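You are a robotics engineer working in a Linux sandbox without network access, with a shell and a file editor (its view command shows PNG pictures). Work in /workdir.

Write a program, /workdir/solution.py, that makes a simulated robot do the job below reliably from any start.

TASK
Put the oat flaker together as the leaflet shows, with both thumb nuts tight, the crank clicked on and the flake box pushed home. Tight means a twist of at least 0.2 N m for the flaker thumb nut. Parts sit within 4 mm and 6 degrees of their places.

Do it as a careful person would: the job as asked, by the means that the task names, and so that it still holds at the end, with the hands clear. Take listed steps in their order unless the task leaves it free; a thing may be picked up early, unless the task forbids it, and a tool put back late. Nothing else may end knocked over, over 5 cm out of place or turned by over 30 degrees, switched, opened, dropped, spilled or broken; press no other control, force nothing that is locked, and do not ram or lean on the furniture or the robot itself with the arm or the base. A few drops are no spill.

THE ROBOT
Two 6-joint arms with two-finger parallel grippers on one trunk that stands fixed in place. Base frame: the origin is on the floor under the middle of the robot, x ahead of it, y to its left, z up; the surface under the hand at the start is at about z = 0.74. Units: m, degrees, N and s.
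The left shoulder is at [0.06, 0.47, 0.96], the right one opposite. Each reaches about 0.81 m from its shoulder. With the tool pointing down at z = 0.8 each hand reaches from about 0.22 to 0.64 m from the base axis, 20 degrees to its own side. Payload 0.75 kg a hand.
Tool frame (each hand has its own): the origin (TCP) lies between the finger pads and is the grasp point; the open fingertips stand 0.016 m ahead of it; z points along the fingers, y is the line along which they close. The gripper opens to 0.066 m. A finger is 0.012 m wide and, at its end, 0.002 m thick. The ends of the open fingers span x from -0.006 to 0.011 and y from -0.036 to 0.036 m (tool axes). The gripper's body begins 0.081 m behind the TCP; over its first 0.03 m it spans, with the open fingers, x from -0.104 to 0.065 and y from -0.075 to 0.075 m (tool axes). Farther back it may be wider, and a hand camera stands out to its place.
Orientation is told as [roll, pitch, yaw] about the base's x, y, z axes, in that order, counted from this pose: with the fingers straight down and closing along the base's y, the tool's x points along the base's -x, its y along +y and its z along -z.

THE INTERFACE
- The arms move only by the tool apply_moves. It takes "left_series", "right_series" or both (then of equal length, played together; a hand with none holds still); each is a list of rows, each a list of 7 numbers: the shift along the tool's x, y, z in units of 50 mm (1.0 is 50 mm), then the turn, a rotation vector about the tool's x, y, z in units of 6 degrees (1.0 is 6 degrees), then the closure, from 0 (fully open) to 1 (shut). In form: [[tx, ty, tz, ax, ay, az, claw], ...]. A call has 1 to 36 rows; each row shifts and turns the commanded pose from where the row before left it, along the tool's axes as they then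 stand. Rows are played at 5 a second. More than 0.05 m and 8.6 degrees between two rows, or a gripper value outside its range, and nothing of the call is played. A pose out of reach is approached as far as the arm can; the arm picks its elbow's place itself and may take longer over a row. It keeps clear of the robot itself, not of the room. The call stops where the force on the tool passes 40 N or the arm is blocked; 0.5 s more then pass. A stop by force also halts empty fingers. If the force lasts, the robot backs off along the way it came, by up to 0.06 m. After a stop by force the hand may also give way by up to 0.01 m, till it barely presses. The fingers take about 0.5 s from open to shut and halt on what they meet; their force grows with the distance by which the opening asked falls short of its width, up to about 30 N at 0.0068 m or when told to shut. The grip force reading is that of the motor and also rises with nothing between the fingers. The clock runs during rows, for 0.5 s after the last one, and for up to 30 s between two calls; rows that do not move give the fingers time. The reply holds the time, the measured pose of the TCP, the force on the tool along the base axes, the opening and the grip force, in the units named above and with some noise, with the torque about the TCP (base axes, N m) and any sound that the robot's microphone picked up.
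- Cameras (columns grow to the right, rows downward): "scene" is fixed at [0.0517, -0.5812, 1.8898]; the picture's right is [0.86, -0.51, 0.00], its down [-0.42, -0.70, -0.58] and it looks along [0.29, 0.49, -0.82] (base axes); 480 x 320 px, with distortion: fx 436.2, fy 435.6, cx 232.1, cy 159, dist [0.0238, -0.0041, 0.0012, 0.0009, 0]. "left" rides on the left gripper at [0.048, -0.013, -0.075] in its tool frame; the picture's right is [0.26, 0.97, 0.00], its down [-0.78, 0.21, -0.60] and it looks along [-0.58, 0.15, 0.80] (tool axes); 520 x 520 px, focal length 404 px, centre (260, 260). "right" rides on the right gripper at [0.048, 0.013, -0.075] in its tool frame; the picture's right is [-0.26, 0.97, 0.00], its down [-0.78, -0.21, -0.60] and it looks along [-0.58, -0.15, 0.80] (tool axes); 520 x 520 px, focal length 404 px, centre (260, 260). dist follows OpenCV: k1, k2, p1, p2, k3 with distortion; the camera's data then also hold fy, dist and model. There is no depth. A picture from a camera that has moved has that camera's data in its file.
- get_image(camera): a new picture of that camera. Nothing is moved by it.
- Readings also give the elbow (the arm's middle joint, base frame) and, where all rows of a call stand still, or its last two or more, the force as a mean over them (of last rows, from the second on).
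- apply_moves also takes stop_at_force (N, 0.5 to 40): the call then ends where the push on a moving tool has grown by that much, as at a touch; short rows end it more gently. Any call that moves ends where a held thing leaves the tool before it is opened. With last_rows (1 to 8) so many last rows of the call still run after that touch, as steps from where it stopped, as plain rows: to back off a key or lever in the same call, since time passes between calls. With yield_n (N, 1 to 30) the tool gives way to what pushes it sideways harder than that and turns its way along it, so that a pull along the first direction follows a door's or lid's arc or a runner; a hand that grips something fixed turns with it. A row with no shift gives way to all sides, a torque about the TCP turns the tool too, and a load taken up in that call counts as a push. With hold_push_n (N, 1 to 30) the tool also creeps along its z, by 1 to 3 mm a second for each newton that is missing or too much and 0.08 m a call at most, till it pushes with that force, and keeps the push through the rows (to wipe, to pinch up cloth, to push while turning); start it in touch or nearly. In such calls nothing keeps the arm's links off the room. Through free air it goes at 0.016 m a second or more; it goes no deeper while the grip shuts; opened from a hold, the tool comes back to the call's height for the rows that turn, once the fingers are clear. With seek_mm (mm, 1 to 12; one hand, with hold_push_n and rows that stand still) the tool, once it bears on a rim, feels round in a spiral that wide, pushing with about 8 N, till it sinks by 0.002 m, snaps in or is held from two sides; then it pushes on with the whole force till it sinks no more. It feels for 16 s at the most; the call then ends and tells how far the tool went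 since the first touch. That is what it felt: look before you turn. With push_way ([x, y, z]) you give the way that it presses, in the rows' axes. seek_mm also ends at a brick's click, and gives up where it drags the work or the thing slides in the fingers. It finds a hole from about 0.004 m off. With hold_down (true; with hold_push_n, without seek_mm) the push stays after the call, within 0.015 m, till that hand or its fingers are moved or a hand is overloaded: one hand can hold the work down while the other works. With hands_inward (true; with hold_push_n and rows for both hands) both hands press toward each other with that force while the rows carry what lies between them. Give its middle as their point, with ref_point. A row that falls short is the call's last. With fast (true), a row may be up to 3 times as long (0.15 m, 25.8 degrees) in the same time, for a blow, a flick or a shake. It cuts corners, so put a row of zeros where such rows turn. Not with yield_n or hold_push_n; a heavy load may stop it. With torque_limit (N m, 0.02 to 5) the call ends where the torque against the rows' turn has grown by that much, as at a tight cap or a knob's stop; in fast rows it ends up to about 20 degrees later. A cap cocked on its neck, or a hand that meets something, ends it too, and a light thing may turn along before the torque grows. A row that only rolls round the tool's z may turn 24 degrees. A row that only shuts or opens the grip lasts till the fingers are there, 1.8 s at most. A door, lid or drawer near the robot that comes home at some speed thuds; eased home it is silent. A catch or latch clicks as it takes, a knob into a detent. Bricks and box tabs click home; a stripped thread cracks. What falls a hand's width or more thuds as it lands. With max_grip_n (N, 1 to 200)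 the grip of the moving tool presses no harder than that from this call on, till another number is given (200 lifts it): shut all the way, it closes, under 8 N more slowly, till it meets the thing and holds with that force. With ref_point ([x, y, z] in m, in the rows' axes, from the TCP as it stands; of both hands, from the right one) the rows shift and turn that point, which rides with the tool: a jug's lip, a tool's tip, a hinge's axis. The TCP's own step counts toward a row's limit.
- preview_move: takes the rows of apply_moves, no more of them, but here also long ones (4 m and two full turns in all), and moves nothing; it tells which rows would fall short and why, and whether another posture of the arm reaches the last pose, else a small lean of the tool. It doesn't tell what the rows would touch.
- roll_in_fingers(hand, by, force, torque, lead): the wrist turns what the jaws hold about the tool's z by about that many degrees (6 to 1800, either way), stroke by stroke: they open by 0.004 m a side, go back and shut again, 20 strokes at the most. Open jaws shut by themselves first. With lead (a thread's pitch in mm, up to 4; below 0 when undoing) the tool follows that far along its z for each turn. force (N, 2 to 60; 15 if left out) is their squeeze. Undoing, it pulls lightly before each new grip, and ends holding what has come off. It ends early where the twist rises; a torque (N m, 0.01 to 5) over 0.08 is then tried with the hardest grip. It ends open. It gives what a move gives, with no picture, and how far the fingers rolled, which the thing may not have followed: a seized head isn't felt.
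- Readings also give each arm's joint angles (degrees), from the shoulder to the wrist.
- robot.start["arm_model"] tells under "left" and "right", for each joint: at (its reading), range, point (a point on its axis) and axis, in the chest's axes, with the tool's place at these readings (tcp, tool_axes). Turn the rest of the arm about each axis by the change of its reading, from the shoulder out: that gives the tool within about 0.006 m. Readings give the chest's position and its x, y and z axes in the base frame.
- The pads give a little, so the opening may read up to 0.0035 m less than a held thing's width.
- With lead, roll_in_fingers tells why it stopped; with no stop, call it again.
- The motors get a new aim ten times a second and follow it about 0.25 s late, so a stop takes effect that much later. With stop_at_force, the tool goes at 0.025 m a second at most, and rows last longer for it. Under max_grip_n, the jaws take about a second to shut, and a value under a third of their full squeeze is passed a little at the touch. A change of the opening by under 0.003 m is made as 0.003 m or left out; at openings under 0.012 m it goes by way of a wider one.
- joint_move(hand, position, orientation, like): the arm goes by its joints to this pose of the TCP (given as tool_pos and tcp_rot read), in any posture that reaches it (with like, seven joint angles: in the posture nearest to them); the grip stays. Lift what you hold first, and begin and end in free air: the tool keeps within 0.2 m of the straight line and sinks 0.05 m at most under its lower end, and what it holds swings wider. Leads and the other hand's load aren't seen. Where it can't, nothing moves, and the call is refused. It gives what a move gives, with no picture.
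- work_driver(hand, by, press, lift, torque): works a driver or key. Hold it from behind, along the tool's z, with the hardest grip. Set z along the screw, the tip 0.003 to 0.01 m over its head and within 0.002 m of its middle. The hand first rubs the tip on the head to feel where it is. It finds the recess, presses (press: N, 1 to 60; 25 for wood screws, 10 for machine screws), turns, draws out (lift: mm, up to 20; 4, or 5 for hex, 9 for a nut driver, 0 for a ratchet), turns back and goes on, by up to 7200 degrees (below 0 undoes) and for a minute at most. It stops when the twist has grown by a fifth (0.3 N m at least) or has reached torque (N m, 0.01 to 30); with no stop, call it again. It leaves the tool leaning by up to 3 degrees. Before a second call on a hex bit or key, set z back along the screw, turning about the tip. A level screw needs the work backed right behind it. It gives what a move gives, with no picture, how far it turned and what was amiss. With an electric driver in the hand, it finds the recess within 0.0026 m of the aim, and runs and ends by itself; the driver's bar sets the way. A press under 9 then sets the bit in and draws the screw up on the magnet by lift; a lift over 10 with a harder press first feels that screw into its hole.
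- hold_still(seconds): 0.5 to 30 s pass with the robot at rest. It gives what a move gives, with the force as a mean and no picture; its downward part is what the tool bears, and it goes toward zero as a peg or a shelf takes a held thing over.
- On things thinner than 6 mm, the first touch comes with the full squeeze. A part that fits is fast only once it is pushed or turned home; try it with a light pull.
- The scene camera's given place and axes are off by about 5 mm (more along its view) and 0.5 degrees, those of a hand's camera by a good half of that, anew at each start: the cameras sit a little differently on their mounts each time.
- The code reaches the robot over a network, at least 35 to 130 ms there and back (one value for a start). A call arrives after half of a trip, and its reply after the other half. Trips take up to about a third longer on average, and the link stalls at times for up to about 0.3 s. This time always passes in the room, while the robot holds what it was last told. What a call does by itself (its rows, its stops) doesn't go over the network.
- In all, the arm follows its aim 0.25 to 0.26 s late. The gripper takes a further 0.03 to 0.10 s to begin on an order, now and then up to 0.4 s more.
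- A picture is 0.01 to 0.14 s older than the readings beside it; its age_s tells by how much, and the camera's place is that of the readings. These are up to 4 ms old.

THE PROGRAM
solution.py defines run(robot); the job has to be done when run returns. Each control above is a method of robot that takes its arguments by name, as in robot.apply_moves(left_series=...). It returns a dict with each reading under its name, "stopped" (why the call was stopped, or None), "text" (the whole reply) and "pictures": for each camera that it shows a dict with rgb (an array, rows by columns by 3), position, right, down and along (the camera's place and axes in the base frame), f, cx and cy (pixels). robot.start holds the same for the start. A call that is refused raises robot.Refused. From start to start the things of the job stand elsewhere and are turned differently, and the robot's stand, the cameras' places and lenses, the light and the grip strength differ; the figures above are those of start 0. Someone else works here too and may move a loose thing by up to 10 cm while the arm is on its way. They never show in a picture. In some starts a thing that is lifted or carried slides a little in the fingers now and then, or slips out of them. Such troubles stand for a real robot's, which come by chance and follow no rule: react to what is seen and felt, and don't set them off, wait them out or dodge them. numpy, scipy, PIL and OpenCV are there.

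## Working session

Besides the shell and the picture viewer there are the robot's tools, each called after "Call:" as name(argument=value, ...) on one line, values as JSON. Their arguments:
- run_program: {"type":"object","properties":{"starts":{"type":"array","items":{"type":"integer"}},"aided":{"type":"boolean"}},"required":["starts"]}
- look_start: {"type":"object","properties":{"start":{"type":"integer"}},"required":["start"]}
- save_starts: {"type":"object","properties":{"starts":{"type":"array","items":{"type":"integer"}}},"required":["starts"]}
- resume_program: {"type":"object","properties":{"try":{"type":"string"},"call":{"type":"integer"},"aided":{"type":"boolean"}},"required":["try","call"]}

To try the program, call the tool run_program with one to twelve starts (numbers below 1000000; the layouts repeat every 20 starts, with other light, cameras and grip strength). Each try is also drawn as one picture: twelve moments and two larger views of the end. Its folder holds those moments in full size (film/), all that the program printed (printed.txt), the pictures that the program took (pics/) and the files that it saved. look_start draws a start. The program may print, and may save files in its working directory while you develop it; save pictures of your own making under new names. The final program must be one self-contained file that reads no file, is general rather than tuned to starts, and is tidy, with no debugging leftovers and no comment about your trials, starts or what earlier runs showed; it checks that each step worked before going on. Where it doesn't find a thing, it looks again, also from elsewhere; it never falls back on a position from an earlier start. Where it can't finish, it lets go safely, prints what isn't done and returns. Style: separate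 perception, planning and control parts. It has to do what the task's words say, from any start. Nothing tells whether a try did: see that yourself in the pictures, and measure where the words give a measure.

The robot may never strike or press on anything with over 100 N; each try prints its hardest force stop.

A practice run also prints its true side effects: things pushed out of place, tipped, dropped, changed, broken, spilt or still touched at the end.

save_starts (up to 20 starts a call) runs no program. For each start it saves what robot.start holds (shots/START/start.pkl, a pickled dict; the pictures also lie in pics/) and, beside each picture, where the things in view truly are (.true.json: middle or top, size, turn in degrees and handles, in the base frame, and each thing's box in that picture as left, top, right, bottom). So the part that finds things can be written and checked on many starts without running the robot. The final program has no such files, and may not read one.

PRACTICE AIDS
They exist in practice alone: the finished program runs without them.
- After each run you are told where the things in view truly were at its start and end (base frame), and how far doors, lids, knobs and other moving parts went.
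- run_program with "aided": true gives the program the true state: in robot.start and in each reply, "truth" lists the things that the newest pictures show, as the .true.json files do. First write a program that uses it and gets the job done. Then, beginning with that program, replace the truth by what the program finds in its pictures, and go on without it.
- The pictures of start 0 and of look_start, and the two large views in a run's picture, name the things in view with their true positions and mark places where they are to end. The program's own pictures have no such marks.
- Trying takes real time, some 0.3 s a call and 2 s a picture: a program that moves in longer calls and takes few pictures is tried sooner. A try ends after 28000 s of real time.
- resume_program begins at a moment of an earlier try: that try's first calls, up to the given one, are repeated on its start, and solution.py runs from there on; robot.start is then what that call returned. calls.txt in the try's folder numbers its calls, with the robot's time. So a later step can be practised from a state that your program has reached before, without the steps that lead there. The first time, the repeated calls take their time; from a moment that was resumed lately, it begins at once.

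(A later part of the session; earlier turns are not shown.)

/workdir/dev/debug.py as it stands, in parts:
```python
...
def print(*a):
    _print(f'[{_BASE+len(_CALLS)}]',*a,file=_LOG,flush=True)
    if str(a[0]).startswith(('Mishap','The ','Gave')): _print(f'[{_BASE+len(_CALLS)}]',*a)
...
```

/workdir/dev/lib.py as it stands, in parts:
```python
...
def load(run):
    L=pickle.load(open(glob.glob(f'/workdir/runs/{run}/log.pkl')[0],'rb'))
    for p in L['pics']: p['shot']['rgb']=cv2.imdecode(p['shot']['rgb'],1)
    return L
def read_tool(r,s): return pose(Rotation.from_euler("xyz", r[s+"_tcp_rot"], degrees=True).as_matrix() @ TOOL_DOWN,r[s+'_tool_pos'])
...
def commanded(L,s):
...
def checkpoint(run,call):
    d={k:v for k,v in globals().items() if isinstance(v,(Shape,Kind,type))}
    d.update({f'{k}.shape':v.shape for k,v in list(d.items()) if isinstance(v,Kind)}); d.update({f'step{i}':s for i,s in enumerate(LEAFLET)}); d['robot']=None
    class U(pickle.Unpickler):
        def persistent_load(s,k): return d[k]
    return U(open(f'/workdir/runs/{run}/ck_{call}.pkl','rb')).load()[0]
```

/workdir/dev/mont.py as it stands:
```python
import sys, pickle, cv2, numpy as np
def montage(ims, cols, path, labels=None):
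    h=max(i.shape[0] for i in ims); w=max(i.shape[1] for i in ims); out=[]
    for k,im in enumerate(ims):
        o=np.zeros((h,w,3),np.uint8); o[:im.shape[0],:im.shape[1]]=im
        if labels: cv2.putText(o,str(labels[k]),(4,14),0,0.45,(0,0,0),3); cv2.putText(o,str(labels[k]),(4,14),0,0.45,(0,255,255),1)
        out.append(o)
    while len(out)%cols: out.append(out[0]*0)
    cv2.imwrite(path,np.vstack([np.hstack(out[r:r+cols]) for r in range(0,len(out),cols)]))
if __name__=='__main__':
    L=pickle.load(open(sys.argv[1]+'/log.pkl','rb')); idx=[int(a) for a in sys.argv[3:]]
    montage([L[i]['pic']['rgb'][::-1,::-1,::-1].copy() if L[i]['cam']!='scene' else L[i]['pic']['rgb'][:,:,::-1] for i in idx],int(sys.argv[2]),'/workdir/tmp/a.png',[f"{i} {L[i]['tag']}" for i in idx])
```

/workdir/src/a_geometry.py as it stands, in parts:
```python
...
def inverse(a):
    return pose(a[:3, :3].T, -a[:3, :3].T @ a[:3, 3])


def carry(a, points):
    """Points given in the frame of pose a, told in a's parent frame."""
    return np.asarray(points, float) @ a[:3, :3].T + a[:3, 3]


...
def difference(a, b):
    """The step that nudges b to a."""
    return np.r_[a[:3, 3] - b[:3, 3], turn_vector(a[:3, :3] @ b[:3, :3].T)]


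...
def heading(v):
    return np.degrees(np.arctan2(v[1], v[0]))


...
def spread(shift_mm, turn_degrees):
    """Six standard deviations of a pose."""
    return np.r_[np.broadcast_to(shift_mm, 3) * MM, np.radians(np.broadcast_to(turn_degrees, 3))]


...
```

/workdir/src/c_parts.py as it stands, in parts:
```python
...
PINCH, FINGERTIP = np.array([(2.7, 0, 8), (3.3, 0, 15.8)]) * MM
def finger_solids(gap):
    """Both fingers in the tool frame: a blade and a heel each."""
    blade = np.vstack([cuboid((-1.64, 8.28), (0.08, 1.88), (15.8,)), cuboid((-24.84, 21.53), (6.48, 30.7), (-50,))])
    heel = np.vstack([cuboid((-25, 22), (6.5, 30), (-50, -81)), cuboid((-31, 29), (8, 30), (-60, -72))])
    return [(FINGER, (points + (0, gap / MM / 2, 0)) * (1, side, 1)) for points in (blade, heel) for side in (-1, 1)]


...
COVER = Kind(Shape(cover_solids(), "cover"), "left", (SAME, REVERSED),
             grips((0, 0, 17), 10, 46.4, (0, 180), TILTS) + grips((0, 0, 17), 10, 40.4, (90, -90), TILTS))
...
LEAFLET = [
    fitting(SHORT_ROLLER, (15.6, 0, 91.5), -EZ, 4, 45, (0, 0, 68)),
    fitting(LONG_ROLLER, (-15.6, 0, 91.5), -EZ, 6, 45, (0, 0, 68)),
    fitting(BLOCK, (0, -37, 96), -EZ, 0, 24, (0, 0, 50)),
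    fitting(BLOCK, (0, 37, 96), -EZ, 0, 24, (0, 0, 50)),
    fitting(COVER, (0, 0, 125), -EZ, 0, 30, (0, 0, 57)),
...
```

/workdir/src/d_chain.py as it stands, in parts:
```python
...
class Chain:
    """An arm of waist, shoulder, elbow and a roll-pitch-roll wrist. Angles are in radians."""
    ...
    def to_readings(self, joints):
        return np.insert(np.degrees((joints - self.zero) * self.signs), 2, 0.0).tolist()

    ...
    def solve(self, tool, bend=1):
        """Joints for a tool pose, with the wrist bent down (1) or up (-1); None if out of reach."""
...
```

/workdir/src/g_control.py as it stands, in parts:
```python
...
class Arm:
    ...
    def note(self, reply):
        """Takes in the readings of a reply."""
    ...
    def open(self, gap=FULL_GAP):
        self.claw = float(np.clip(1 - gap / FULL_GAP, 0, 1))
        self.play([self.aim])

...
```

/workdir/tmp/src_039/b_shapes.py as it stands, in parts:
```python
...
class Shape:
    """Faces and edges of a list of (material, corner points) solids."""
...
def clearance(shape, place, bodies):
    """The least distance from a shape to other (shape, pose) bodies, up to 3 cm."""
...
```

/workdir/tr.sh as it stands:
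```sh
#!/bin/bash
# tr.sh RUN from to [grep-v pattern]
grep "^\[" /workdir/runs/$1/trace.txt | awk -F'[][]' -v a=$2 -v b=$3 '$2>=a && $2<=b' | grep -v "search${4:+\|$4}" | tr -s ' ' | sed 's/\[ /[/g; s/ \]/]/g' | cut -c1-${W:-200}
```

```bash
cd /workdir/dev; cat > t24.py <<'EOF'
from lib import *
run,s,a,b=sys.argv[1],sys.argv[2],int(sys.argv[3]),int(sys.argv[4])
L=load(run); ch=Chain(L['start']['arm_model'][s],L['start']['chest position']); print(L['start']['arm_model'][s]['range'])
for i,C,r in commanded(L,s):
    if a<=i<=b:
        j=ch.solve(C,np.sign(r[s+'_joint angles'][5]))
        print(i,len(L['calls'][i-1][1].get(s+'_series',[])),np.round(difference(read_tool(r,s),C)/spread(1,1),1),r[s+'_joint angles'],np.round(ch.to_readings(j),1) if j is not None else None,r['stopped'])
EOF
python t24.py 041_start75 left 522 540 | tr -s ' '; python t24.py 041_start77 right 714 722 | tr -s ' '; grep "strokes\|plan crank" ../runs/041_start75/trace.txt ../runs/041_start77/trace.txt | cut -c1-220
```

```text
[[-175.0, 175.0], [-104.0, 70.0], [0.0, 0.0], [2.0, 178.0], [-175.0, 175.0], [-105.0, 126.0], [-175.0, 175.0]]
522 23 [ -1.4 1.7 -11.2 1.4 0.7 -0.2] [40.1, 51.5, 0.0, 40.5, 22.9, 77.8, -72.5] [ 40. 50.4 0. 40.7 23.5 77.2 -72.7] None
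523 1 [ -1.1 1.5 -12.2 1.3 0.8 -0.1] [40.1, 51.6, 0.0, 40.5, 23.0, 77.5, -72.5] [ 40. 50.4 0. 40.7 23.5 77.2 -72.7] None
524 19 [-1.5 1.8 -9.4 0.8 1. -0.1] [55.9, 51.1, 0.0, 41.0, -24.9, 77.4, 78.2] [ 56. 50.4 0. 40.7 -25.3 77.2 78.5] None
526 2 [-2.4 -1.7 -6.3 0.5 0.7 -0. ] [55.8, 51.4, 0.0, 41.2, -25.0, 77.1, 78.3] [ 55.6 50.4 0. 42. -25.3 76.5 78.5] None
527 1 [-2.3 -0.9 -6.2 0.6 0.7 -0.1] [55.8, 51.4, 0.0, 41.2, -25.0, 77.2, 78.3] [ 55.6 50.4 0. 42. -25.3 76.5 78.5] None
528 23 [ -2.7 1.6 -10.5 1. 0.6 0.2] [40.2, 51.0, 0.0, 41.9, 23.1, 76.6, -72.6] [ 40. 50.7 0. 40.6 23.5 77.2 -72.7] None
529 1 [-2.3 2.4 -8.8 1. 0.8 -0.2] [40.1, 51.2, 0.0, 41.2, 23.2, 77.4, -72.7] [ 40. 50.7 0. 40.6 23.5 77.2 -72.7] None
530 19 [-23.2 -13.7 -18.8 3.1 2.9 -6.2] [58.0, 52.1, 0.0, 40.8, -23.7, 77.7, 73.5] [ 56. 50.7 0. 40.6 -25.3 77.2 78.5] None
531 2 [-26.5 -16.1 -25. 3.8 3.3 -6.6] [58.1, 53.0, 0.0, 39.2, -23.8, 79.2, 73.3] [ 55.6 50.7 0. 39.4 -25.5 78.2 78.4] None
532 2 [-24.7 -18.5 -21. 3.4 2.9 -6.2] [58.1, 52.6, 0.0, 40.0, -23.9, 78.3, 73.7] [ 55.6 49.8 0. 42. -25.5 76.6 78.7] None
533 1 [-23.6 -20.4 -21.2 1.4 2.1 -3.8] [58.2, 52.3, 0.0, 40.7, -24.1, 77.0, 77.0] [ 55.6 49.8 0. 42. -25.5 76.6 78.7] None
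534 23 [-10.3 -5.7 -20.6 1.9 1.4 0. ] [41.1, 51.9, 0.0, 41.5, 22.8, 76.5, -71.5] [ 39.8 50.5 0. 40.5 23.5 77.1 -72.7] None
535 1 [ -0.2 3.2 -17.7 1.2 1.4 0.4] [39.7, 51.9, 0.0, 41.0, 23.4, 77.0, -72.6] [ 39.8 50.5 0. 40.5 23.5 77.1 -72.7] None
536 19 [-17. -8.1 -18.4 1.7 2.6 -1.7] [57.2, 52.2, 0.0, 40.2, -24.1, 78.4, 77.8] [ 55.8 50.5 0. 40.5 -25.6 77.1 78.8] None
537 2 [-19.6 -14. -14.6 1.2 2.1 -2.2] [57.5, 52.2, 0.0, 38.4, -24.4, 79.1, 77.9] [ 55.5 50.5 0. 39.4 -25.7 78. 78.8] None
538 2 [-19.7 -16.1 -14.4 0.7 1.9 -2.2] [57.4, 52.3, 0.0, 39.1, -24.4, 78.7, 77.0] [ 55.3 50.5 0. 40.1 -25.7 78. 77.5] None
539 1 [ -0.9 1.3 -12.8 1. 1.4 0.3] [55.2, 52.2, 0.0, 39.0, -25.1, 79.0, 77.2] [ 55.3 50.5 0. 40.1 -25.7 78. 77.5] None
540 23 [ -2. 1. -10.5 1. 0.9 0.1] [39.7, 51.2, 0.0, 40.9, 23.2, 77.1, -72.2] [ 39.5 50.3 0. 40.8 23.5 76.9 -72.6] None
[[-175.0, 175.0], [-104.0, 70.0], [0.0, 0.0], [2.0, 178.0], [-175.0, 175.0], [-105.0, 126.0], [-175.0, 175.0]]
714 8 [-1.9 -2.2 -2.4 -0.6 0.4 -0.2] [60.1, 22.9, 0.0, 98.9, -32.4, 44.0, 69.1] [ 60.1 22.8 0. 98.7 -32.7 43.5 69.3] None
717 11 [-4. -4.6 -7.7 -1. 0.9 -0.1] [58.7, 30.1, 0.0, 93.4, -33.0, 40.1, 69.4] [ 58.7 29.8 0. 92.7 -33.5 39.8 69.7] None
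720 2 [-0.7 -2.4 -5.1 -0.5 0.5 -0.2] [58.9, 30.1, 0.0, 95.4, -33.6, 39.8, 69.4] [ 59.1 29.8 0. 95.2 -33.9 39.8 69.7] None
721 7 [-1.7 -5.3 -7.5 -1. 0.7 -0.3] [59.5, 31.2, 0.0, 91.6, -33.7, 41.8, 70.0] [ 59.7 30.8 0. 90.9 -33.9 41.6 70.1] None
722 11 [-0.5 -5.6 -6.3 -0.8 0.4 -0.4] [60.4, 32.7, 0.0, 88.5, -33.2, 43.2, 70.0] [ 60.7 32.6 0. 87.6 -33. 43.3 69.8] None
../runs/041_start75/trace.txt:[319] strokes left 0 90
../runs/041_start75/trace.txt:[451] strokes left 25 65
../runs/041_start75/trace.txt:[583] strokes left 30 50
../runs/041_start75/trace.txt:[685] plan crank cost 30 width 6 gap 27 pick z [ 0.26 -0.02 -0.97] x175 m24 put z [ 0.04  0.42 -0.91] x-96 m15 
../runs/041_start75/trace.txt:[929] plan crank cost 90 width 6 gap 27 pick z [-0.13  0.51 -0.85] x84 m7 put z [ 0.05  0.42 -0.91] x83 m16 
../runs/041_start77/trace.txt:[363] strokes left 0 90
../runs/041_start77/trace.txt:[487] strokes right 30 65
../runs/041_start77/trace.txt:[689] plan crank cost 23 width 6 gap 27 pick z [ 0.26 -0.01 -0.97] x177 m21 put z [ 0.42  0.03 -0.91] x-176 m28 
```

```bash
cd /workdir/dev; cat > t25.py <<'EOF'
from lib import *
import re
def go(run,verbose=False):
    L=load(run); tr=open(f'/workdir/runs/{run}/trace.txt').read()
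    cks=[int(m) for m in re.findall(r'\[(\d+)\] CHECKPOINT fit',tr)]
    for m in re.finditer(r'\[(\d+)\] strokes (\w+) (\d+) (\d+)',tr):
        c0,s=int(m[1]),m[2]; j=sum(c<c0 for c in cks)-1; c1=cks[j+1]; job=checkpoint(run,cks[j]); arm=getattr(job,s); frame=None; out=[]
        for i in range(c0,c1-4):
            n,kw,r=L['calls'][i]
            if n=='get_image':
                p=[p for p in L['pics'] if p['call']==i+1][0]; f=[f for f in p['fits'] if f['name']=='flaker']
                if f and f[0]['result'][2]>.35: frame=f[0]['result'][0]
                else: break
            elif frame is not None:
                arm.note(r); T=inverse(frame)@arm.tool; F=Shape(finger_solids(arm.gap)[:2])
                row=(i+1,len(kw.get(s+'_series',[])),arm.gap*1000,*((carry(T,PINCH)-LEAFLET[j].seat[:3,3])*1000),carry(T,F.corners)[:,2].min()*1000-147,clearance(F,T,[(COVER.shape,LEAFLET[4].seat)])*1000,heading(T[:3,1]),arm.moment[2])
                out.append(row)
                if verbose: print(np.round(row,1))
        o=np.array(out); op=o[(o[:,2]>35)&(np.abs(o[:,3])<12)]
        print(run,j,m[2],m[3],m[4],'open: xy max %.1f'%np.linalg.norm(op[:,3:5],axis=1).max(),'tip over collar min %.1f'%op[:,6].min(),'clear min %.1f'%op[:,7].min())
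if len(sys.argv)==2 and 'start' in sys.argv[1]: go(sys.argv[1],True)
else:
    for d in sorted(sum((glob.glob(f'/workdir/runs/{a}*') for a in sys.argv[1:]),[])): go(os.path.basename(d))
EOF
python t25.py 041_start75 | awk '$1+0==0{x=$1;gsub(/\[/,"",x); if(x=="")x=$2; if((x+0>=514&&x+0<=533)||/start/)print}' | tr -s ' '; python t25.py 041 | awk '{print $1,$2,$3,$4,$5,$9,$14,$17}' | column -c 160
```

```text
[514. 2. 36.7 -1.4 -1.2 29.6 6.2 9. 106.1 -0. ]
[515. 2. 36.7 -1.3 -1.3 29.5 6.1 9. 106.1 0. ]
[516. 1. 25.2 -1.7 -0.5 29.7 6.2 6.6 106.2 -0. ]
[517. 23. 25.2 0.5 1. 29.3 5.7 5.7 -24.1 0.1]
[518. 1. 37.1 0.3 1.2 27.4 3.9 3.8 -24.3 0. ]
[519. 19. 37.1 -1.2 -1.2 28.4 4.8 9. 105.8 -0.1]
[520. 2. 37.1 -2.2 -0.2 25.9 2.4 6.7 106.4 -0. ]
[521. 1. 25.3 -2. -0.5 25.6 2.1 6.3 106.2 0.1]
[522. 23. 25.3 0.7 1.5 25.4 1.9 4.7 -24.3 0. ]
[523. 1. 37.2 1. 1.3 24.4 0.9 1.9 -24.2 -0. ]
[524. 19. 37.2 -2.1 -1.1 27.8 4.2 8.3 105.8 -0. ]
[526. 2. 37.2 -1.5 -0.7 24. 0.4 6.6 105.7 -0. ]
[527. 1. 25.8 -1.3 0.1 24.1 0.6 5.1 105.6 -0.1]
[528. 23. 25.8 -0.3 1.2 23.6 -0.1 4. -24.2 0.1]
[529. 1. 36.7 0.1 2. 25.3 1.7 1.7 -24.6 0. ]
[530. 19. 36.9 -24. -15.6 16. -8.1 5.9 99.3 -0.8]
[531. 2. 37.1 -24.2 -15.4 16.3 -8.1 5.8 99.6 -1. ]
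[532. 2. 36.4 -23.9 -16. 16. -8.2 6.3 99.6 -0.8]
[533. 1. 21.9 -22.6 -18.1 15.7 -7.8 6.4 102.1 -0.3]bash: column: command not found
```

```bash
cd /workdir/dev; cat > t26.py <<'EOF'
from lib import *
import re
A=[]
for d in sorted(sum((glob.glob(f'/workdir/runs/{a}*') for a in sys.argv[1:]),[])):
    run=os.path.basename(d); cks=[int(m) for m in re.findall(r'\[(\d+)\] CHECKPOINT (?:fit|holding)',open(d+'/trace.txt').read())]
    for c in cks:
        job=checkpoint(run,c)
        for a in job.arms:
            l=np.degrees(a.lags); A.append(l)
            if len(sys.argv)==2 and a.side=='right': print(c,len(job.bench.fitted),l.ravel())
            elif (np.abs(l-[(-0.1, 0.2, 0.1, -0.1, -0.1, -0.1), (0.1, 1.9, 0.8, 0.2, 0.3, 0.2)])>(.5,1.5,.8,.7,.7,.7)).any(): print(run,c,len(job.bench.fitted),a.side,l.ravel())
print(np.percentile(np.array(A).reshape(len(A),-1),[0,1,5,50,95,99,100],axis=0))
EOF
python t26.py 041_start77 | tail -16| tr -s ' '; python t26.py 037 040 041 | tr -s ' ' | tail -40; python t25.py 041 | awk '{printf "%s %s %s %s %s | %s %s %s\n", $1,$2,$3,$4,$5,$9,$14,$17}'
```

```text
294 4 [-0.05 0.17 0.4 -0.07 -0.14 0.08 0.07 1.07 1.08 -0.01 0.15 0.23]
319 5 [-0.03 0.25 0.4 -0.16 -0.14 0.28 0.08 1.07 1.08 -0.16 0.11 0.28]
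340 5 [-0.22 0.23 0.57 -0.14 -0.35 0.03 0.07 1.39 1.08 -0.03 -0.14 0.18]
448 6 [-0.17 0.36 0.78 -0.09 -0.42 0.06 0.1 1.29 1. 0.1 0.02 0.16]
466 6 [-0.13 -0.11 1.03 -0.12 -0.66 0.17 0.33 1.32 1.35 -0. -0.54 0.38]
641 7 [-0.06 -0.59 1.16 -0.19 -1.8 -1.05 0.27 1.97 4.37 0.16 -0.65 -0.17]
661 7 [-0.07 -0.37 0.9 -0.19 -1.8 -0.94 0.26 1.62 4.37 0.14 -0.47 -0.09]
684 8 [-0.04 -0.09 0.71 -0.19 -1.8 -0.79 0.28 1.62 4.37 0.01 -0.26 -0.09]
709 8 [-0.04 0.16 0.34 -0.11 -0.98 -0.27 0.12 1.69 3.32 0. 0.22 0.01]
[[-0.22 -0.59 0.1 -0.48 -1.8 -1.05 -0.04 1.04 0.78 -0.16 -0.65 -0.17]
 [-0.21 -0.51 0.1 -0.46 -1.8 -1.01 -0.04 1.05 0.78 -0.14 -0.61 -0.14]
 [-0.14 -0.22 0.12 -0.42 -1.8 -0.83 0.02 1.07 0.85 -0.11 -0.49 -0.09]
 [-0.06 0.21 0.36 -0.2 -0.35 -0.01 0.13 1.55 1.11 0.02 0.05 0.27]
 [ 0.13 0.43 0.93 -0.09 -0.13 0.19 0.28 2.16 4.37 0.27 0.31 0.43]
 [ 0.14 0.62 1.11 -0.08 -0.04 0.27 0.31 2.3 4.37 0.46 0.36 0.51]
 [ 0.14 0.68 1.16 -0.07 -0.01 0.28 0.33 2.34 4.37 0.46 0.37 0.54]]
040_start71 621 7 right [-0.03 0.79 -0.79 -0.49 0.4 0.15 0.08 1.79 -0.39 -0.14 0.96 0.55]
040_start71 645 8 right [-0.02 0.53 -0.64 -0.49 0.4 0.1 0.08 1.79 -0.24 -0.13 0.75 0.58]
041_start72 604 7 left [-0.08 0.96 -1.3 -0.71 0.33 0.06 0.14 2. -0.62 -0.01 0.58 0.65]
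041_start72 604 7 right [ 0.07 -0.42 0.72 -0.38 -0.23 0.25 0.4 0.95 1.76 -0.1 -0.01 0.53]
041_start72 628 7 left [-0.08 0.28 -1. -0.4 0.05 -0.28 0.15 1.98 0.53 0.38 0.29 0.47]
041_start72 628 7 right [ 0.07 -0.42 0.72 -0.38 -0.23 0.25 0.4 0.95 1.76 -0.1 -0.01 0.53]
041_start72 652 8 left [-0.09 0.52 -0.79 -0.24 0. -0.21 0.12 2.25 0.65 0.31 0.28 0.3 ]
041_start72 652 8 right [ 0.15 -0.49 0.77 -0.51 -0.23 0.25 0.41 0.95 1.79 -0.1 -0.12 0.58]
041_start72 671 8 right [ 0.26 -0.37 0.77 -0.63 -0.34 0.56 0.48 1.03 1.68 -0.38 -0.01 0.84]
041_start72 727 9 right [ 0.29 -0.09 0.8 -0.54 -0.36 0.6 0.54 1.2 1.72 -0.31 0.01 0.82]
041_start72 743 9 right [ 0.29 -0.09 0.78 -0.49 -0.31 0.47 0.45 0.85 1.72 -0.31 0.01 0.82]
041_start72 778 9 right [ 0.36 -0.3 0.78 -0.45 -0.29 0.63 0.42 0.35 1.75 -0.39 0.04 0.7 ]
041_start73 437 6 left [-0.33 0.4 -0.82 -0.21 0.07 -0.33 0.1 2.29 0.47 0. 0.6 0.04]
041_start73 454 6 left [-0.3 0.4 -0.7 -0.21 0.07 -0.33 0.1 1.94 0.47 0.02 0.56 0.04]
041_start75 299 5 right [ 0.11 -0.03 -0.09 -1.05 0.13 -0.14 0.29 1.21 0.66 0.29 0.35 1.1 ]
041_start75 632 7 left [-0.42 1. -0.74 -0.36 0.34 -0.21 0.07 2.13 0.03 0.01 0.98 0.19]
041_start77 466 6 right [-0.13 -0.11 1.03 -0.12 -0.66 0.17 0.33 1.32 1.35 -0. -0.54 0.38]
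041_start77 641 7 right [-0.06 -0.59 1.16 -0.19 -1.8 -1.05 0.27 1.97 4.37 0.16 -0.65 -0.17]
041_start77 661 7 right [-0.07 -0.37 0.9 -0.19 -1.8 -0.94 0.26 1.62 4.37 0.14 -0.47 -0.09]
041_start77 684 8 right [-0.04 -0.09 0.71 -0.19 -1.8 -0.79 0.28 1.62 4.37 0.01 -0.26 -0.09]
041_start77 709 8 right [-0.04 0.16 0.34 -0.11 -0.98 -0.27 0.12 1.69 3.32 0. 0.22 0.01]
041_start78 635 7 left [-0.16 0.17 0.36 -0.26 -0.35 -0.67 0.1 1.85 2.13 0.06 -0.04 0.07]
041_start92 816 9 left [-0.24 0.06 0.11 -1.12 -0.11 0.12 0.14 1.1 0.51 -0.21 0.38 0.98]
041_start93 298 5 left [-0.16 -0.18 0.72 -0.16 -0.56 -0.14 0.17 1.65 1.62 0.15 -0.42 0.08]
041_start93 315 5 left [-0.1 -0.18 0.75 -0.16 -0.56 -0.08 0.17 1.3 1.62 0.14 -0.39 0.08]
041_start93 424 6 left [-0.18 -0.22 0.93 -0.09 -0.65 -0.15 0.19 1.85 1.72 0.08 -0.36 0.11]
041_start93 442 6 left [-0.23 -0.13 0.73 -0.07 -0.65 -0.23 0.19 1.51 1.72 0.09 -0.25 0.11]
041_start96 452 6 left [-0.27 0.13 1.7 -0.02 -0.76 -0.35 0.19 0.94 2.42 0.19 -0.7 0.05]
041_start96 470 6 left [-0.27 0.13 1.4 -0.02 -0.76 -0.32 0.19 0.95 2.42 0.17 -0.44 0.06]
041_start96 603 7 left [-0.24 0.25 0.95 -0.03 -0.57 -0.36 0.16 1.19 2.12 0.22 -0.26 0.14]
041_start98 669 8 right [ 0.06 -0.05 -0.47 0.07 0.54 -1.19 0.13 1.45 0.28 1.12 0.87 -0.04]
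041_start98 718 9 right [ 0.06 0.11 -0.47 0.22 0.49 -0.99 0.18 1.66 0.36 0.95 0.74 -0.33]
041_start98 736 9 right [ 0.06 0.11 -0.47 0.16 0.36 -0.99 0.21 1.68 0.31 0.95 0.74 -0.24]
[[-0.57 -0.6 -1.3 -1.12 -1.8 -1.19 -0.29 0.35 -0.62 -0.39 -0.7 -0.61]
 [-0.4 -0.28 -0.7 -0.65 -0.66 -0.74 -0.1 0.93 0.23 -0.17 -0.32 -0.28]
 [-0.31 -0.05 -0.36 -0.44 -0.46 -0.44 -0.03 1.1 0.41 -0.05 -0.05 -0.12]
 [-0.11 0.29 0.07 -0.16 -0.14 -0.15 0.11 1.66 0.85 0.16 0.23 0.16]
 [ 0.06 0.69 0.5 0.03 0.14 0.11 0.31 2.36 1.33 0.57 0.56 0.44]
 [ 0.17 0.9 0.77 0.18 0.36 0.25 0.45 2.56 2.11 0.74 0.73 0.65]
 [ 0.36 1.16 1.7 0.56 0.64 0.63 0.57 2.94 4.37 1.25 0.98 1.1 ]]
041_start72 5 left 0 90 | 1.9 -0.6 2.2
041_start72 6 left 30 55 | 5.3 -14.4 0.1
041_start73 5 left 0 90 | 4.9 -4.8 2.4
041_start73 6 right 30 60 | 3.1 -5.8 4.9
041_start74 5 left 0 90 | 2.2 -1.1 1.5
041_start74 6 right 30 65 | 5.2 -4.8 1.9
041_start75 5 left 0 90 | 2.2 -1.3 1.8
041_start75 6 left 25 65 | 8.1 -4.8 1.7
041_start75 6 left 30 50 | 4.9 -11.5 -0.4
041_start76 5 left 0 90 | 5.5 -1.3 2.0
041_start76 6 right 20 75 | 3.7 -12.1 2.3
041_start77 5 left 0 90 | 3.0 -2.4 1.8
041_start77 6 right 30 65 | 7.5 -9.4 1.5
041_start78 5 left 0 90 | 3.2 -0.5 0.6
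041_start78 6 left 30 55 | 6.5 -14.7 -0.3
041_start79 5 left 0 90 | 2.3 -1.7 1.4
041_start79 6 right 30 55 | 3.8 -3.2 3.4
041_start92 5 left 0 90 | 6.3 -2.2 0.9
041_start92 6 left 30 55 | 4.7 -6.3 2.4
041_start93 5 left 0 90 | 2.8 -0.9 1.7
041_start93 6 right 30 60 | 3.5 -4.8 3.8
041_start96 5 left 0 90 | 4.6 -3.7 1.3
041_start96 6 right 30 80 | 5.7 -6.3 2.1
041_start98 5 left 0 90 | 2.3 -1.5 1.2
041_start98 6 left 30 55 | 4.5 -8.2 1.3
```

```bash
cd /workdir/dev; f(){ python t25.py $1 | tr -d '[]' | awk -v a=$2 -v b=$3 '$1+0>=a&&$1+0<=b' | tr -s ' '; }; f 041_start77 490 545; echo; f 041_start77 610 640
```

```text
 494. 7. 36.8 -2.8 -4.1 21.2 -2.7 10.3 -153. 0. 
 495. 2. 36.8 -1.1 -4.3 20.6 -3.3 9.9 -153.2 -0. 
 496. 2. 36.8 -0.3 -3.9 20.7 -3.1 9.8 -153.4 0. 
 497. 1. 25.2 0.8 -3.8 20.7 -3. 8.2 -153.6 0. 
498. 24. 25.2 -4.9 -0.5 19.4 -4.2 7.3 75.8 0.1
499. 1. 37.2 -3.8 -1.7 20.3 -3.4 9.2 75.7 0. 
 500. 19. 37.2 -0.7 -4.5 23.3 -0.4 11.5 -153.4 -0. 
 502. 2. 37.2 -0.7 -3.8 21. -2.8 10.3 -153.1 -0. 
 503. 2. 37.2 -0.3 -3.2 23.1 -0.7 11.3 -153. -0. 
 504. 1. 25.8 0.9 -3. 23.1 -0.7 7.9 -153.4 -0. 
505. 25. 25.8 -4. -0.3 21.7 -1.8 8.2 76.1 0.1
506. 1. 36.8 -3.9 -0.5 22.1 -1.4 10.7 75.8 0.1
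 507. 19. 36.8 0.1 -4.5 21.3 -2.4 9.9 -153.3 -0.1
 508. 2. 36.8 0. -3.3 20.1 -3.6 9.2 -153.5 0. 
 509. 2. 36.8 -0.5 -4.5 19.9 -3.9 9.2 -153.4 -0. 
 510. 1. 25. 0.7 -4.9 20.1 -3.6 8.6 -153.5 -0. 
511. 25. 24.8 -4.9 -0.8 18.9 -4.6 6.8 75.8 0.1
512. 1. 36.8 -4.9 -1.4 19.9 -3.7 9.1 75.5 0. 
 513. 19. 36.8 -0.8 -3.6 23.1 -0.6 11.2 -153.3 -0. 
 514. 2. 36.8 -0.1 -3.5 22.4 -1.3 10.7 -153.4 0. 
 515. 2. 36.8 -0.3 -3.7 22.3 -1.5 10.7 -153.5 -0. 
 516. 1. 25.6 0.4 -3.5 22.9 -0.8 8.5 -153.3 -0. 
517. 25. 25.6 -3.3 -1.1 21.7 -1.8 8.2 75.6 0.1
518. 1. 37.4 -2.8 -1.7 23.3 -0.3 11.6 75.1 0.1
 519. 19. 37.4 0.2 -2.9 24.1 0.4 12. -153.1 -0. 
 521. 2. 37.4 0.4 -1.7 26.5 2.9 12.8 -153.3 -0. 
 522. 1. 25.8 -0. -1.8 26.5 2.9 8. -153.1 -0.1
523. 25. 25.8 -1.5 -0.9 25.4 1.7 10.3 76. 0.1
524. 1. 36.8 -2.1 -1.1 24.9 1.2 12.7 75.2 0. 
 525. 20. 36.8 1.2 -3.4 23.8 0.1 12. -153.5 -0. 
 526. 2. 36.8 0.7 -2. 23.8 0.2 11.3 -153.3 0. 
 527. 2. 36.8 0.8 -2. 23.6 -0. 11.2 -153.3 -0. 
 528. 1. 24.8 1.4 -1.9 23.3 -0.3 6.3 -153.2 0. 
529. 25. 24.8 -0.9 -0.7 22.1 -1.5 10. 75. 0.1
530. 1. 36.8 -0.6 -1.2 22.5 -1.2 10.6 74.6 0. 
 531. 19. 36.8 0.3 -2.6 23.4 -0.3 11.2 -153.3 -0.1
 532. 2. 36.8 0.6 -2.3 23.5 -0.2 11.2 -153.3 0. 
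 533. 2. 36.8 0.7 -2.3 23.4 -0.3 11.2 -153.6 0. 
 534. 1. 25.6 2.2 -2.1 23.5 -0.2 6.2 -153.7 -0.1
535. 25. 25.2 -1.1 -0.7 22.4 -1.2 9.8 75.9 0.1
536. 1. 37.2 -1.3 -0.9 23.4 -0.3 11.1 74.8 0. 
 537. 20. 37.2 1. -2.7 24.8 1.2 12.7 -153.4 -0. 
 538. 2. 37.2 0.9 -2. 20.7 -3.1 9. -153.4 0. 
 539. 2. 37.2 1.9 -2.1 29.3 5.5 12. -153.1 -0. 
 540. 1. 25.8 2.1 -2.1 29.3 5.6 8.3 -153.3 0. 
541. 26. 25.8 1. -0.7 27.8 4.1 11.8 74.9 0.1
542. 1. 36.8 -0.9 0. 23.9 0.1 11.3 74.6 0.1
 543. 19. 36.8 -0.6 -3.5 24.2 0.4 12.2 -153.4 -0. 
 545. 2. 36.8 3.2 -0.2 25.9 2. 8.7 -156.2 0. 

 610. 1. 0. 11.6 0.6 42.3 18.7 18.7 -173.7 0. 
 611. 1. 0. 12.7 1.3 42.4 18.8 18.8 -176.2 0. 
 612. 1. 0. 12. 0.2 42.5 18.9 18.9 -178.8 0. 
613. 1. 0. 12.2 -0.3 42.9 19.3 19.3 178.7 0. 
614. 1. 0. 12.6 0.2 43.6 20. 20. 176.3 0. 
615. 1. 0. 12.6 -0.5 43. 19.5 19.5 173.7 0. 
616. 1. 0. 12.3 0.3 43.6 20. 20. 171.1 0. 
617. 1. 0. 11.6 0.7 42.9 19.3 19.3 169. 0. 
618. 1. 0. 12.7 -0.5 43.3 19.7 19.7 166.3 0. 
619. 1. 0. 12.6 -1.4 43.6 20.1 20.1 163.7 0. 
620. 1. 0. 12.5 -0.8 43.3 19.8 19.8 161.1 0. 
621. 1. 37. 12.2 -1.1 43. 19.3 19.3 160.9 0. 
 622. 7. 37. 2.5 5.7 29.5 5.8 8. -159.1 0. 
 623. 2. 37. 1.9 -6.5 21.3 -2.7 10.5 -159.9 0. 
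 624. 2. 37. 2.3 -3.5 27.5 3.7 11. -160. -0. 
 625. 1. 25.6 1.7 -4.2 27.6 3.9 8.6 -159.6 -0. 
 626. 23. 25.6 1.5 -4.4 27.6 3.8 8.7 -161.1 -0.2
 627. 1. 36.6 0.9 -3.2 31.2 7.6 12.8 -160. 0. 
 628. 0. 36.6 -0.3 -6. 19. -5.1 8. -161.1 -0. 
 629. 2. 36.8 5.4 -0.1 27.1 3.6 8.2 -159.2 -0. 
 631. 2. 36.6 0.7 -2.5 24.6 0.9 11.1 -160.2 0. 
 632. 2. 36.6 0.8 -2. 25.5 1.8 10.7 -160.1 -0. 
 633. 1. 25.6 0.5 -2.2 25.6 2. 7.1 -160. 0.1
 634. 1. 25.6 0.7 -2.1 25.6 1.9 7.1 -160.7 0.4
 635. 2. 25.6 0.5 -2.1 25.5 1.9 7. -162.8 0.4
 636. 1. 36.4 2.5 -1.4 25.7 1.9 7.8 -164.7 0.1
 637. 2. 36.4 4.3 -0. 31.9 8.4 9.8 -164.6 -0. 
```

```bash
cd /workdir/dev; f(){ python t25.py $1 | tr -d '[]' | awk -v a=$2 -v b=$3 '$1+0>=a&&$1+0<=b' | tr -s ' '; }; f 041_start77 545 606 > ../tmp/a.txt; python t24.py 041_start77 right 545 606 | tr -s ' ' | sed 's/None//; s/, / /g' > ../tmp/b.txt; python - <<'EOF'
import re,numpy as np
B={int(l.split()[0]):l for l in open('/workdir/tmp/b.txt') if l[0]!='['}
for l in open('/workdir/tmp/a.txt'):
    v=l.split(); c=int(float(v[0])); g=re.findall(r'\[([^\]]*)\]',B[c]); r,cm=[np.array(x.split(),float)[[0,1,3,4,5,6]] for x in g[1:3]]
    print(c,*v[1:6],v[8],'| el',r[2],'lag',*np.round(r-cm,1),B[c].split(']')[-1].strip()[:20])
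EOF
W=150 ../tr.sh 041_start77 540 640 "track|twist" | head -20
```

```text
545 2. 36.8 3.2 -0.2 25.9 -156.2 | el 44.2 lag 0.4 -1.3 4.8 0.0 -1.9 -1.0 
546 2. 36.8 1.7 -1.8 24.5 -156.1 | el 43.7 lag 0.4 -1.0 4.1 0.0 -2.1 -0.8 
547 1. 25.2 0.9 -2.2 24.4 -156. | el 43.6 lag 0.4 -1.0 4.0 0.0 -1.9 -0.7 
548 25. 25. 0.2 -0.3 23. 73.5 | el 43.1 lag 0.2 -1.3 4.9 -0.2 -2.8 0.5 
549 1. 36.8 -0.6 -0.7 22.9 72.5 | el 43.1 lag 0.2 -1.3 4.9 -0.2 -2.7 1.5 
550 20. 36.8 -0. -3. 22.8 -155.4 | el 43.5 lag 0.2 -1.5 5.3 0.1 -2.6 -1.1 
551 2. 36.8 0.7 -2.5 22.6 -155.4 | el 42.7 lag 0.2 -1.1 4.3 0.1 -2.2 -1.4 
552 2. 36.8 0.9 -1.9 24.9 -155.3 | el 42.2 lag 0.2 -1.1 4.3 0.1 -2.0 -1.3 
553 1. 25.2 3.5 -2.2 25.1 -156. | el 42.1 lag 0.1 -1.0 4.2 0.1 -2.4 -0.9 
554 26. 25.2 0.4 -0.5 23.9 73.7 | el 42.4 lag 0.1 -1.2 4.3 0.0 -2.3 -0.3 
555 1. 37.2 -0.1 -0.3 23.4 72.1 | el 42.4 lag 0.2 -1.1 4.3 0.0 -2.3 1.6 
556 20. 37.2 -0.4 -3.5 21.4 -155.5 | el 43.8 lag 0.3 -1.7 5.7 -0.1 -2.8 -1.1 
557 2. 37.2 0.7 -3.4 21.4 -155.8 | el 43.4 lag 0.2 -1.5 5.0 -0.1 -2.4 -1.2 
558 2. 37.2 0.4 -2. 22.8 -155.9 | el 43.0 lag 0.0 -1.4 5.1 -0.1 -2.5 -0.9 
559 1. 25.8 3. -2. 23.4 -156.2 | el 42.4 lag -0.1 -1.1 4.5 -0.1 -2.6 -0.8 
560 27. 25.8 0.7 -1.4 22.1 73.4 | el 43.2 lag 0.0 -1.4 5.3 -0.1 -3.0 0.2 
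561 1. 36.8 -1.4 -2.1 23.2 72. | el 42.8 lag 0.2 -1.3 4.9 0.0 -2.0 1.5 
562 20. 36.8 0.4 -2.2 24. -155.8 | el 43.2 lag 0.4 -1.7 5.3 -0.4 -2.8 -0.6 
563 2. 36.8 0.6 -2.1 23.8 -155.3 | el 43.2 lag 0.4 -1.6 4.9 -0.4 -2.4 -1.0 
564 2. 36.8 1.4 -2.4 24.6 -155.5 | el 42.2 lag 0.3 -1.1 4.4 0.2 -1.9 -1.2 
565 1. 25.4 3. -2.2 24.8 -156.1 | el 41.9 lag 0.2 -1.0 4.1 0.2 -2.1 -0.7 
566 27. 24.8 2.1 -2.3 23.2 72.7 | el 42.3 lag -0.1 -1.1 4.5 -0.3 -2.3 0.6 
567 1. 36.8 -0.6 0.2 23. 72.2 | el 42.2 lag 0.2 -1.1 4.4 -0.1 -2.2 1.4 
568 19. 36.8 1.5 -2.2 22.8 -155.5 | el 42.2 lag 0.2 -1.1 4.4 0.0 -2.1 -0.9 
570 2. 36.8 4. -2.2 25.3 -157.6 | el 41.5 lag 0.2 -0.9 4.8 0.1 -2.2 -1.3 
571 2. 36.8 2.4 -1. 27.5 -157.6 | el 40.9 lag 0.0 -0.9 4.2 0.1 -2.1 -0.9 
572 1. 25. 0.5 -0.5 27.4 -157.3 | el 40.8 lag 0.1 -0.9 4.1 0.1 -1.8 -0.9 
573 27. 25. 0.3 -0.9 26. 71.7 | el 41.9 lag 0.1 -1.6 4.7 -0.3 -2.3 -0.1 
574 1. 37. -0.4 -1.6 23.6 70.2 | el 41.3 lag 0.1 -1.0 4.1 -0.2 -1.6 1.1 
575 19. 37. 0.3 -1.6 22.9 -157.5 | el 42.1 lag 0.4 -1.5 4.9 -0.2 -2.5 -0.8 
576 2. 37. 1.3 -1.5 23.1 -157.4 | el 41.8 lag 0.3 -1.2 4.5 -0.3 -2.3 -0.8 
577 1. 25.8 1.7 -1.5 23. -157.4 | el 41.8 lag 0.3 -1.2 4.5 -0.3 -2.4 -0.8 
578 27. 25.8 0.1 -1. 21.7 71.5 | el 42.8 lag 0.1 -1.6 5.6 -0.3 -3.1 0.6 
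579 1. 36.8 -1.3 -1.4 21.4 70.3 | el 42.3 lag 0.1 -1.4 5.1 -0.1 -2.3 1.4 
580 20. 36.8 0.2 -3.3 22.5 -157.9 | el 43.4 lag 0.3 -2.1 6.2 0.0 -3.1 -1.0 
581 2. 36.8 5.8 0.2 23.7 -158.1 | el 43.1 lag 0.2 -1.6 4.6 0.0 -2.2 -1.2 
582 2. 36.8 1.2 -2.8 21.1 -157.8 | el 43.2 lag 0.2 -1.4 5.1 0.0 -2.7 -1.2 
583 1. 25.6 2.6 -2.8 21. -158.2 | el 43.0 lag 0.2 -1.3 4.9 0.0 -2.7 -0.8 
584 26. 25. -0.1 -1.5 19.9 70.8 | el 42.0 lag 0.0 -1.4 5.0 0.0 -2.5 0.8 
585 1. 37. -1.3 -0.8 21.4 70.2 | el 41.8 lag 0.2 -1.4 4.8 -0.2 -2.2 1.6 
586 19. 37. 0.4 -2.5 21.6 -157.6 | el 42.5 lag 0.4 -1.8 5.5 -0.2 -2.8 -0.9 
587 2. 37. 1. -2.2 20.3 -157.6 | el 42.2 lag 0.3 -1.6 5.2 -0.2 -2.8 -1.0 
588 2. 37. 1.8 -2.8 24.5 -157.3 | el 41.2 lag 0.2 -1.4 4.7 0.1 -2.2 -1.3 
589 1. 25.4 2.2 -2.6 24.4 -157.4 | el 41.0 lag 0.2 -1.3 4.5 0.1 -2.3 -1.2 
590 27. 25.2 1.8 -1.7 23.1 71.5 | el 42.4 lag -0.1 -1.9 5.5 -0.3 -3.1 0.2 
591 1. 37.2 -0.7 -2.2 21.6 70.1 | el 42.4 lag 0.1 -1.7 5.5 -0.2 -2.5 1.7 
592 20. 37.2 1.7 -2.6 21.2 -157.7 | el 42.1 lag 0.2 -1.6 5.2 0.0 -2.7 -0.9 
594 2. 37.2 4.7 0.2 21.8 -160.1 | el 41.6 lag 0.2 -1.2 5.1 0.1 -2.5 -1.1 
595 2. 37.2 0.7 -3.2 19.6 -159.4 | el 41.9 lag 0.2 -1.3 5.5 -0.1 -2.7 -1.4 
596 1. 25.8 0.8 -3.1 19.8 -159.4 | el 41.8 lag 0.2 -1.2 5.4 0.0 -2.7 -1.5 
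597 27. 25.6 -2.1 -3.4 19.5 151.4 | el 71.7 lag -12.4 -18.0 35.9 43.2 -37.2 -105.9 stopped in row 17 (r
598 1. 36.8 -4.1 -3.6 20. 152.7 | el 71.4 lag -0.1 0.0 -0.2 0.6 0.9 -1.6 
599 0. 36.8 -2.9 -5.2 14.4 151.5 | el 71.7 lag -0.1 0.3 0.1 -0.2 0.3 -0.1 
600 8. 36.8 5.3 -1.2 23.7 -159.3 | el 36.7 lag 0.2 0.4 0.9 -0.6 -0.2 0.1 
602 2. 36.8 1.1 -3.7 18.1 -159.6 | el 38.3 lag -0.1 2.9 -0.9 -0.5 0.8 0.1 
603 2. 36.8 7.4 1.4 54.6 -158.6 | el 32.7 lag -0.2 1.3 -0.1 -0.4 0.4 0.0 
604 1. 0. 6.8 1.6 47.9 -158.7 | el 33.7 lag -0.2 1.5 0.9 -0.2 -0.4 -0.3 
605 1. 0. 9.9 1.5 46.8 -161.1 | el 33.8 lag 0.0 2.1 -0.4 -0.4 0.4 0.0 
606 2. 0. 9.6 0.1 40.4 -163.6 | el 37.7 lag -0.1 2.3 0.3 -0.3 0.2 -0.3 
[544] pic120 track flaker q0.54 s289 at [425.3 30.2 740.4] 0.7 [3. -1.7 0.4 -0. -0.3 2.]
[544] pic120 track thumb nut q0.63 s69 at [464.8 -7.8 876.2] 0.7 [0.8 -1.4 -1.4 -0.5 -0.1 0.]
[544] nut 8 2.6 [-4.5 -4.3 -0.5]
[569] pic121 track flaker q0.51 s253 at [427.8 27.8 740.3] 2.2 [3. -2.3 0.2 -0. -0.3 1.5]
[569] pic121 track thumb nut q0.59 s67 at [468.4 -9.1 874.7] 2.2 [1.1 -1.4 -1.5 -0.7 0.1 0.]
[569] nut 12 1.2 [-4.2 -4.1 -0.3]
[593] pic122 track flaker q0.52 s284 at [430.7 25.7 740.] 3.8 [3.5 -2.1 -0. 0. -0.3 1.6]
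[593] pic122 track thumb nut q0.65 s63 at [472. -9.7 872.8] 3.8 [0.7 -1.1 -1.6 -0.4 -0.1 0.]
[593] nut 16 -0.4 [-4.8 -5. -0.5]
[597] >> apply_moves stopped in row 17 (right hand): the torque grew by the amount asked; the commanded pose is now the measured one
[601] pic123 track flaker q0.48 s248 at [431. 26. 740.4] 4.1 [0.9 0.3 0.4 0. -0.4 0.3]
[601] pic123 track thumb nut q0.59 s54 at [472.4 -9.1 872.9] 4.1 [0.8 -0.9 -0.4 -0.5 -0. -0.]
[601] nut 17 -0.8 [-5.2 -3.9 -0.2]
[605] twist 2.5 0.05 [-0.06 0.07 0.02] [4.7 3.7 0.1]
[606] twist 5.0 0.08 [-0.01 0.04 0.03] [6.6 5.5 -0.3]
[607] twist 7.5 0.09 [-0.01 0.07 0.03] [6.7 5.4 0.4]
[608] twist 10.0 0.09 [-0.03 0.06 0.04] [6. 4.5 0.3]
[609] twist 12.5 0.11 [-0.05 0.09 0.06] [6.2 5.6 -0.5]
[610] twist 15.0 0.11 [-0.01 0.08 0.04] [6. 5.8 -0.3]
[611] twist 17.5 0.11 [-0.02 0.05 0.02] [5.5 4.2 0.1]
```

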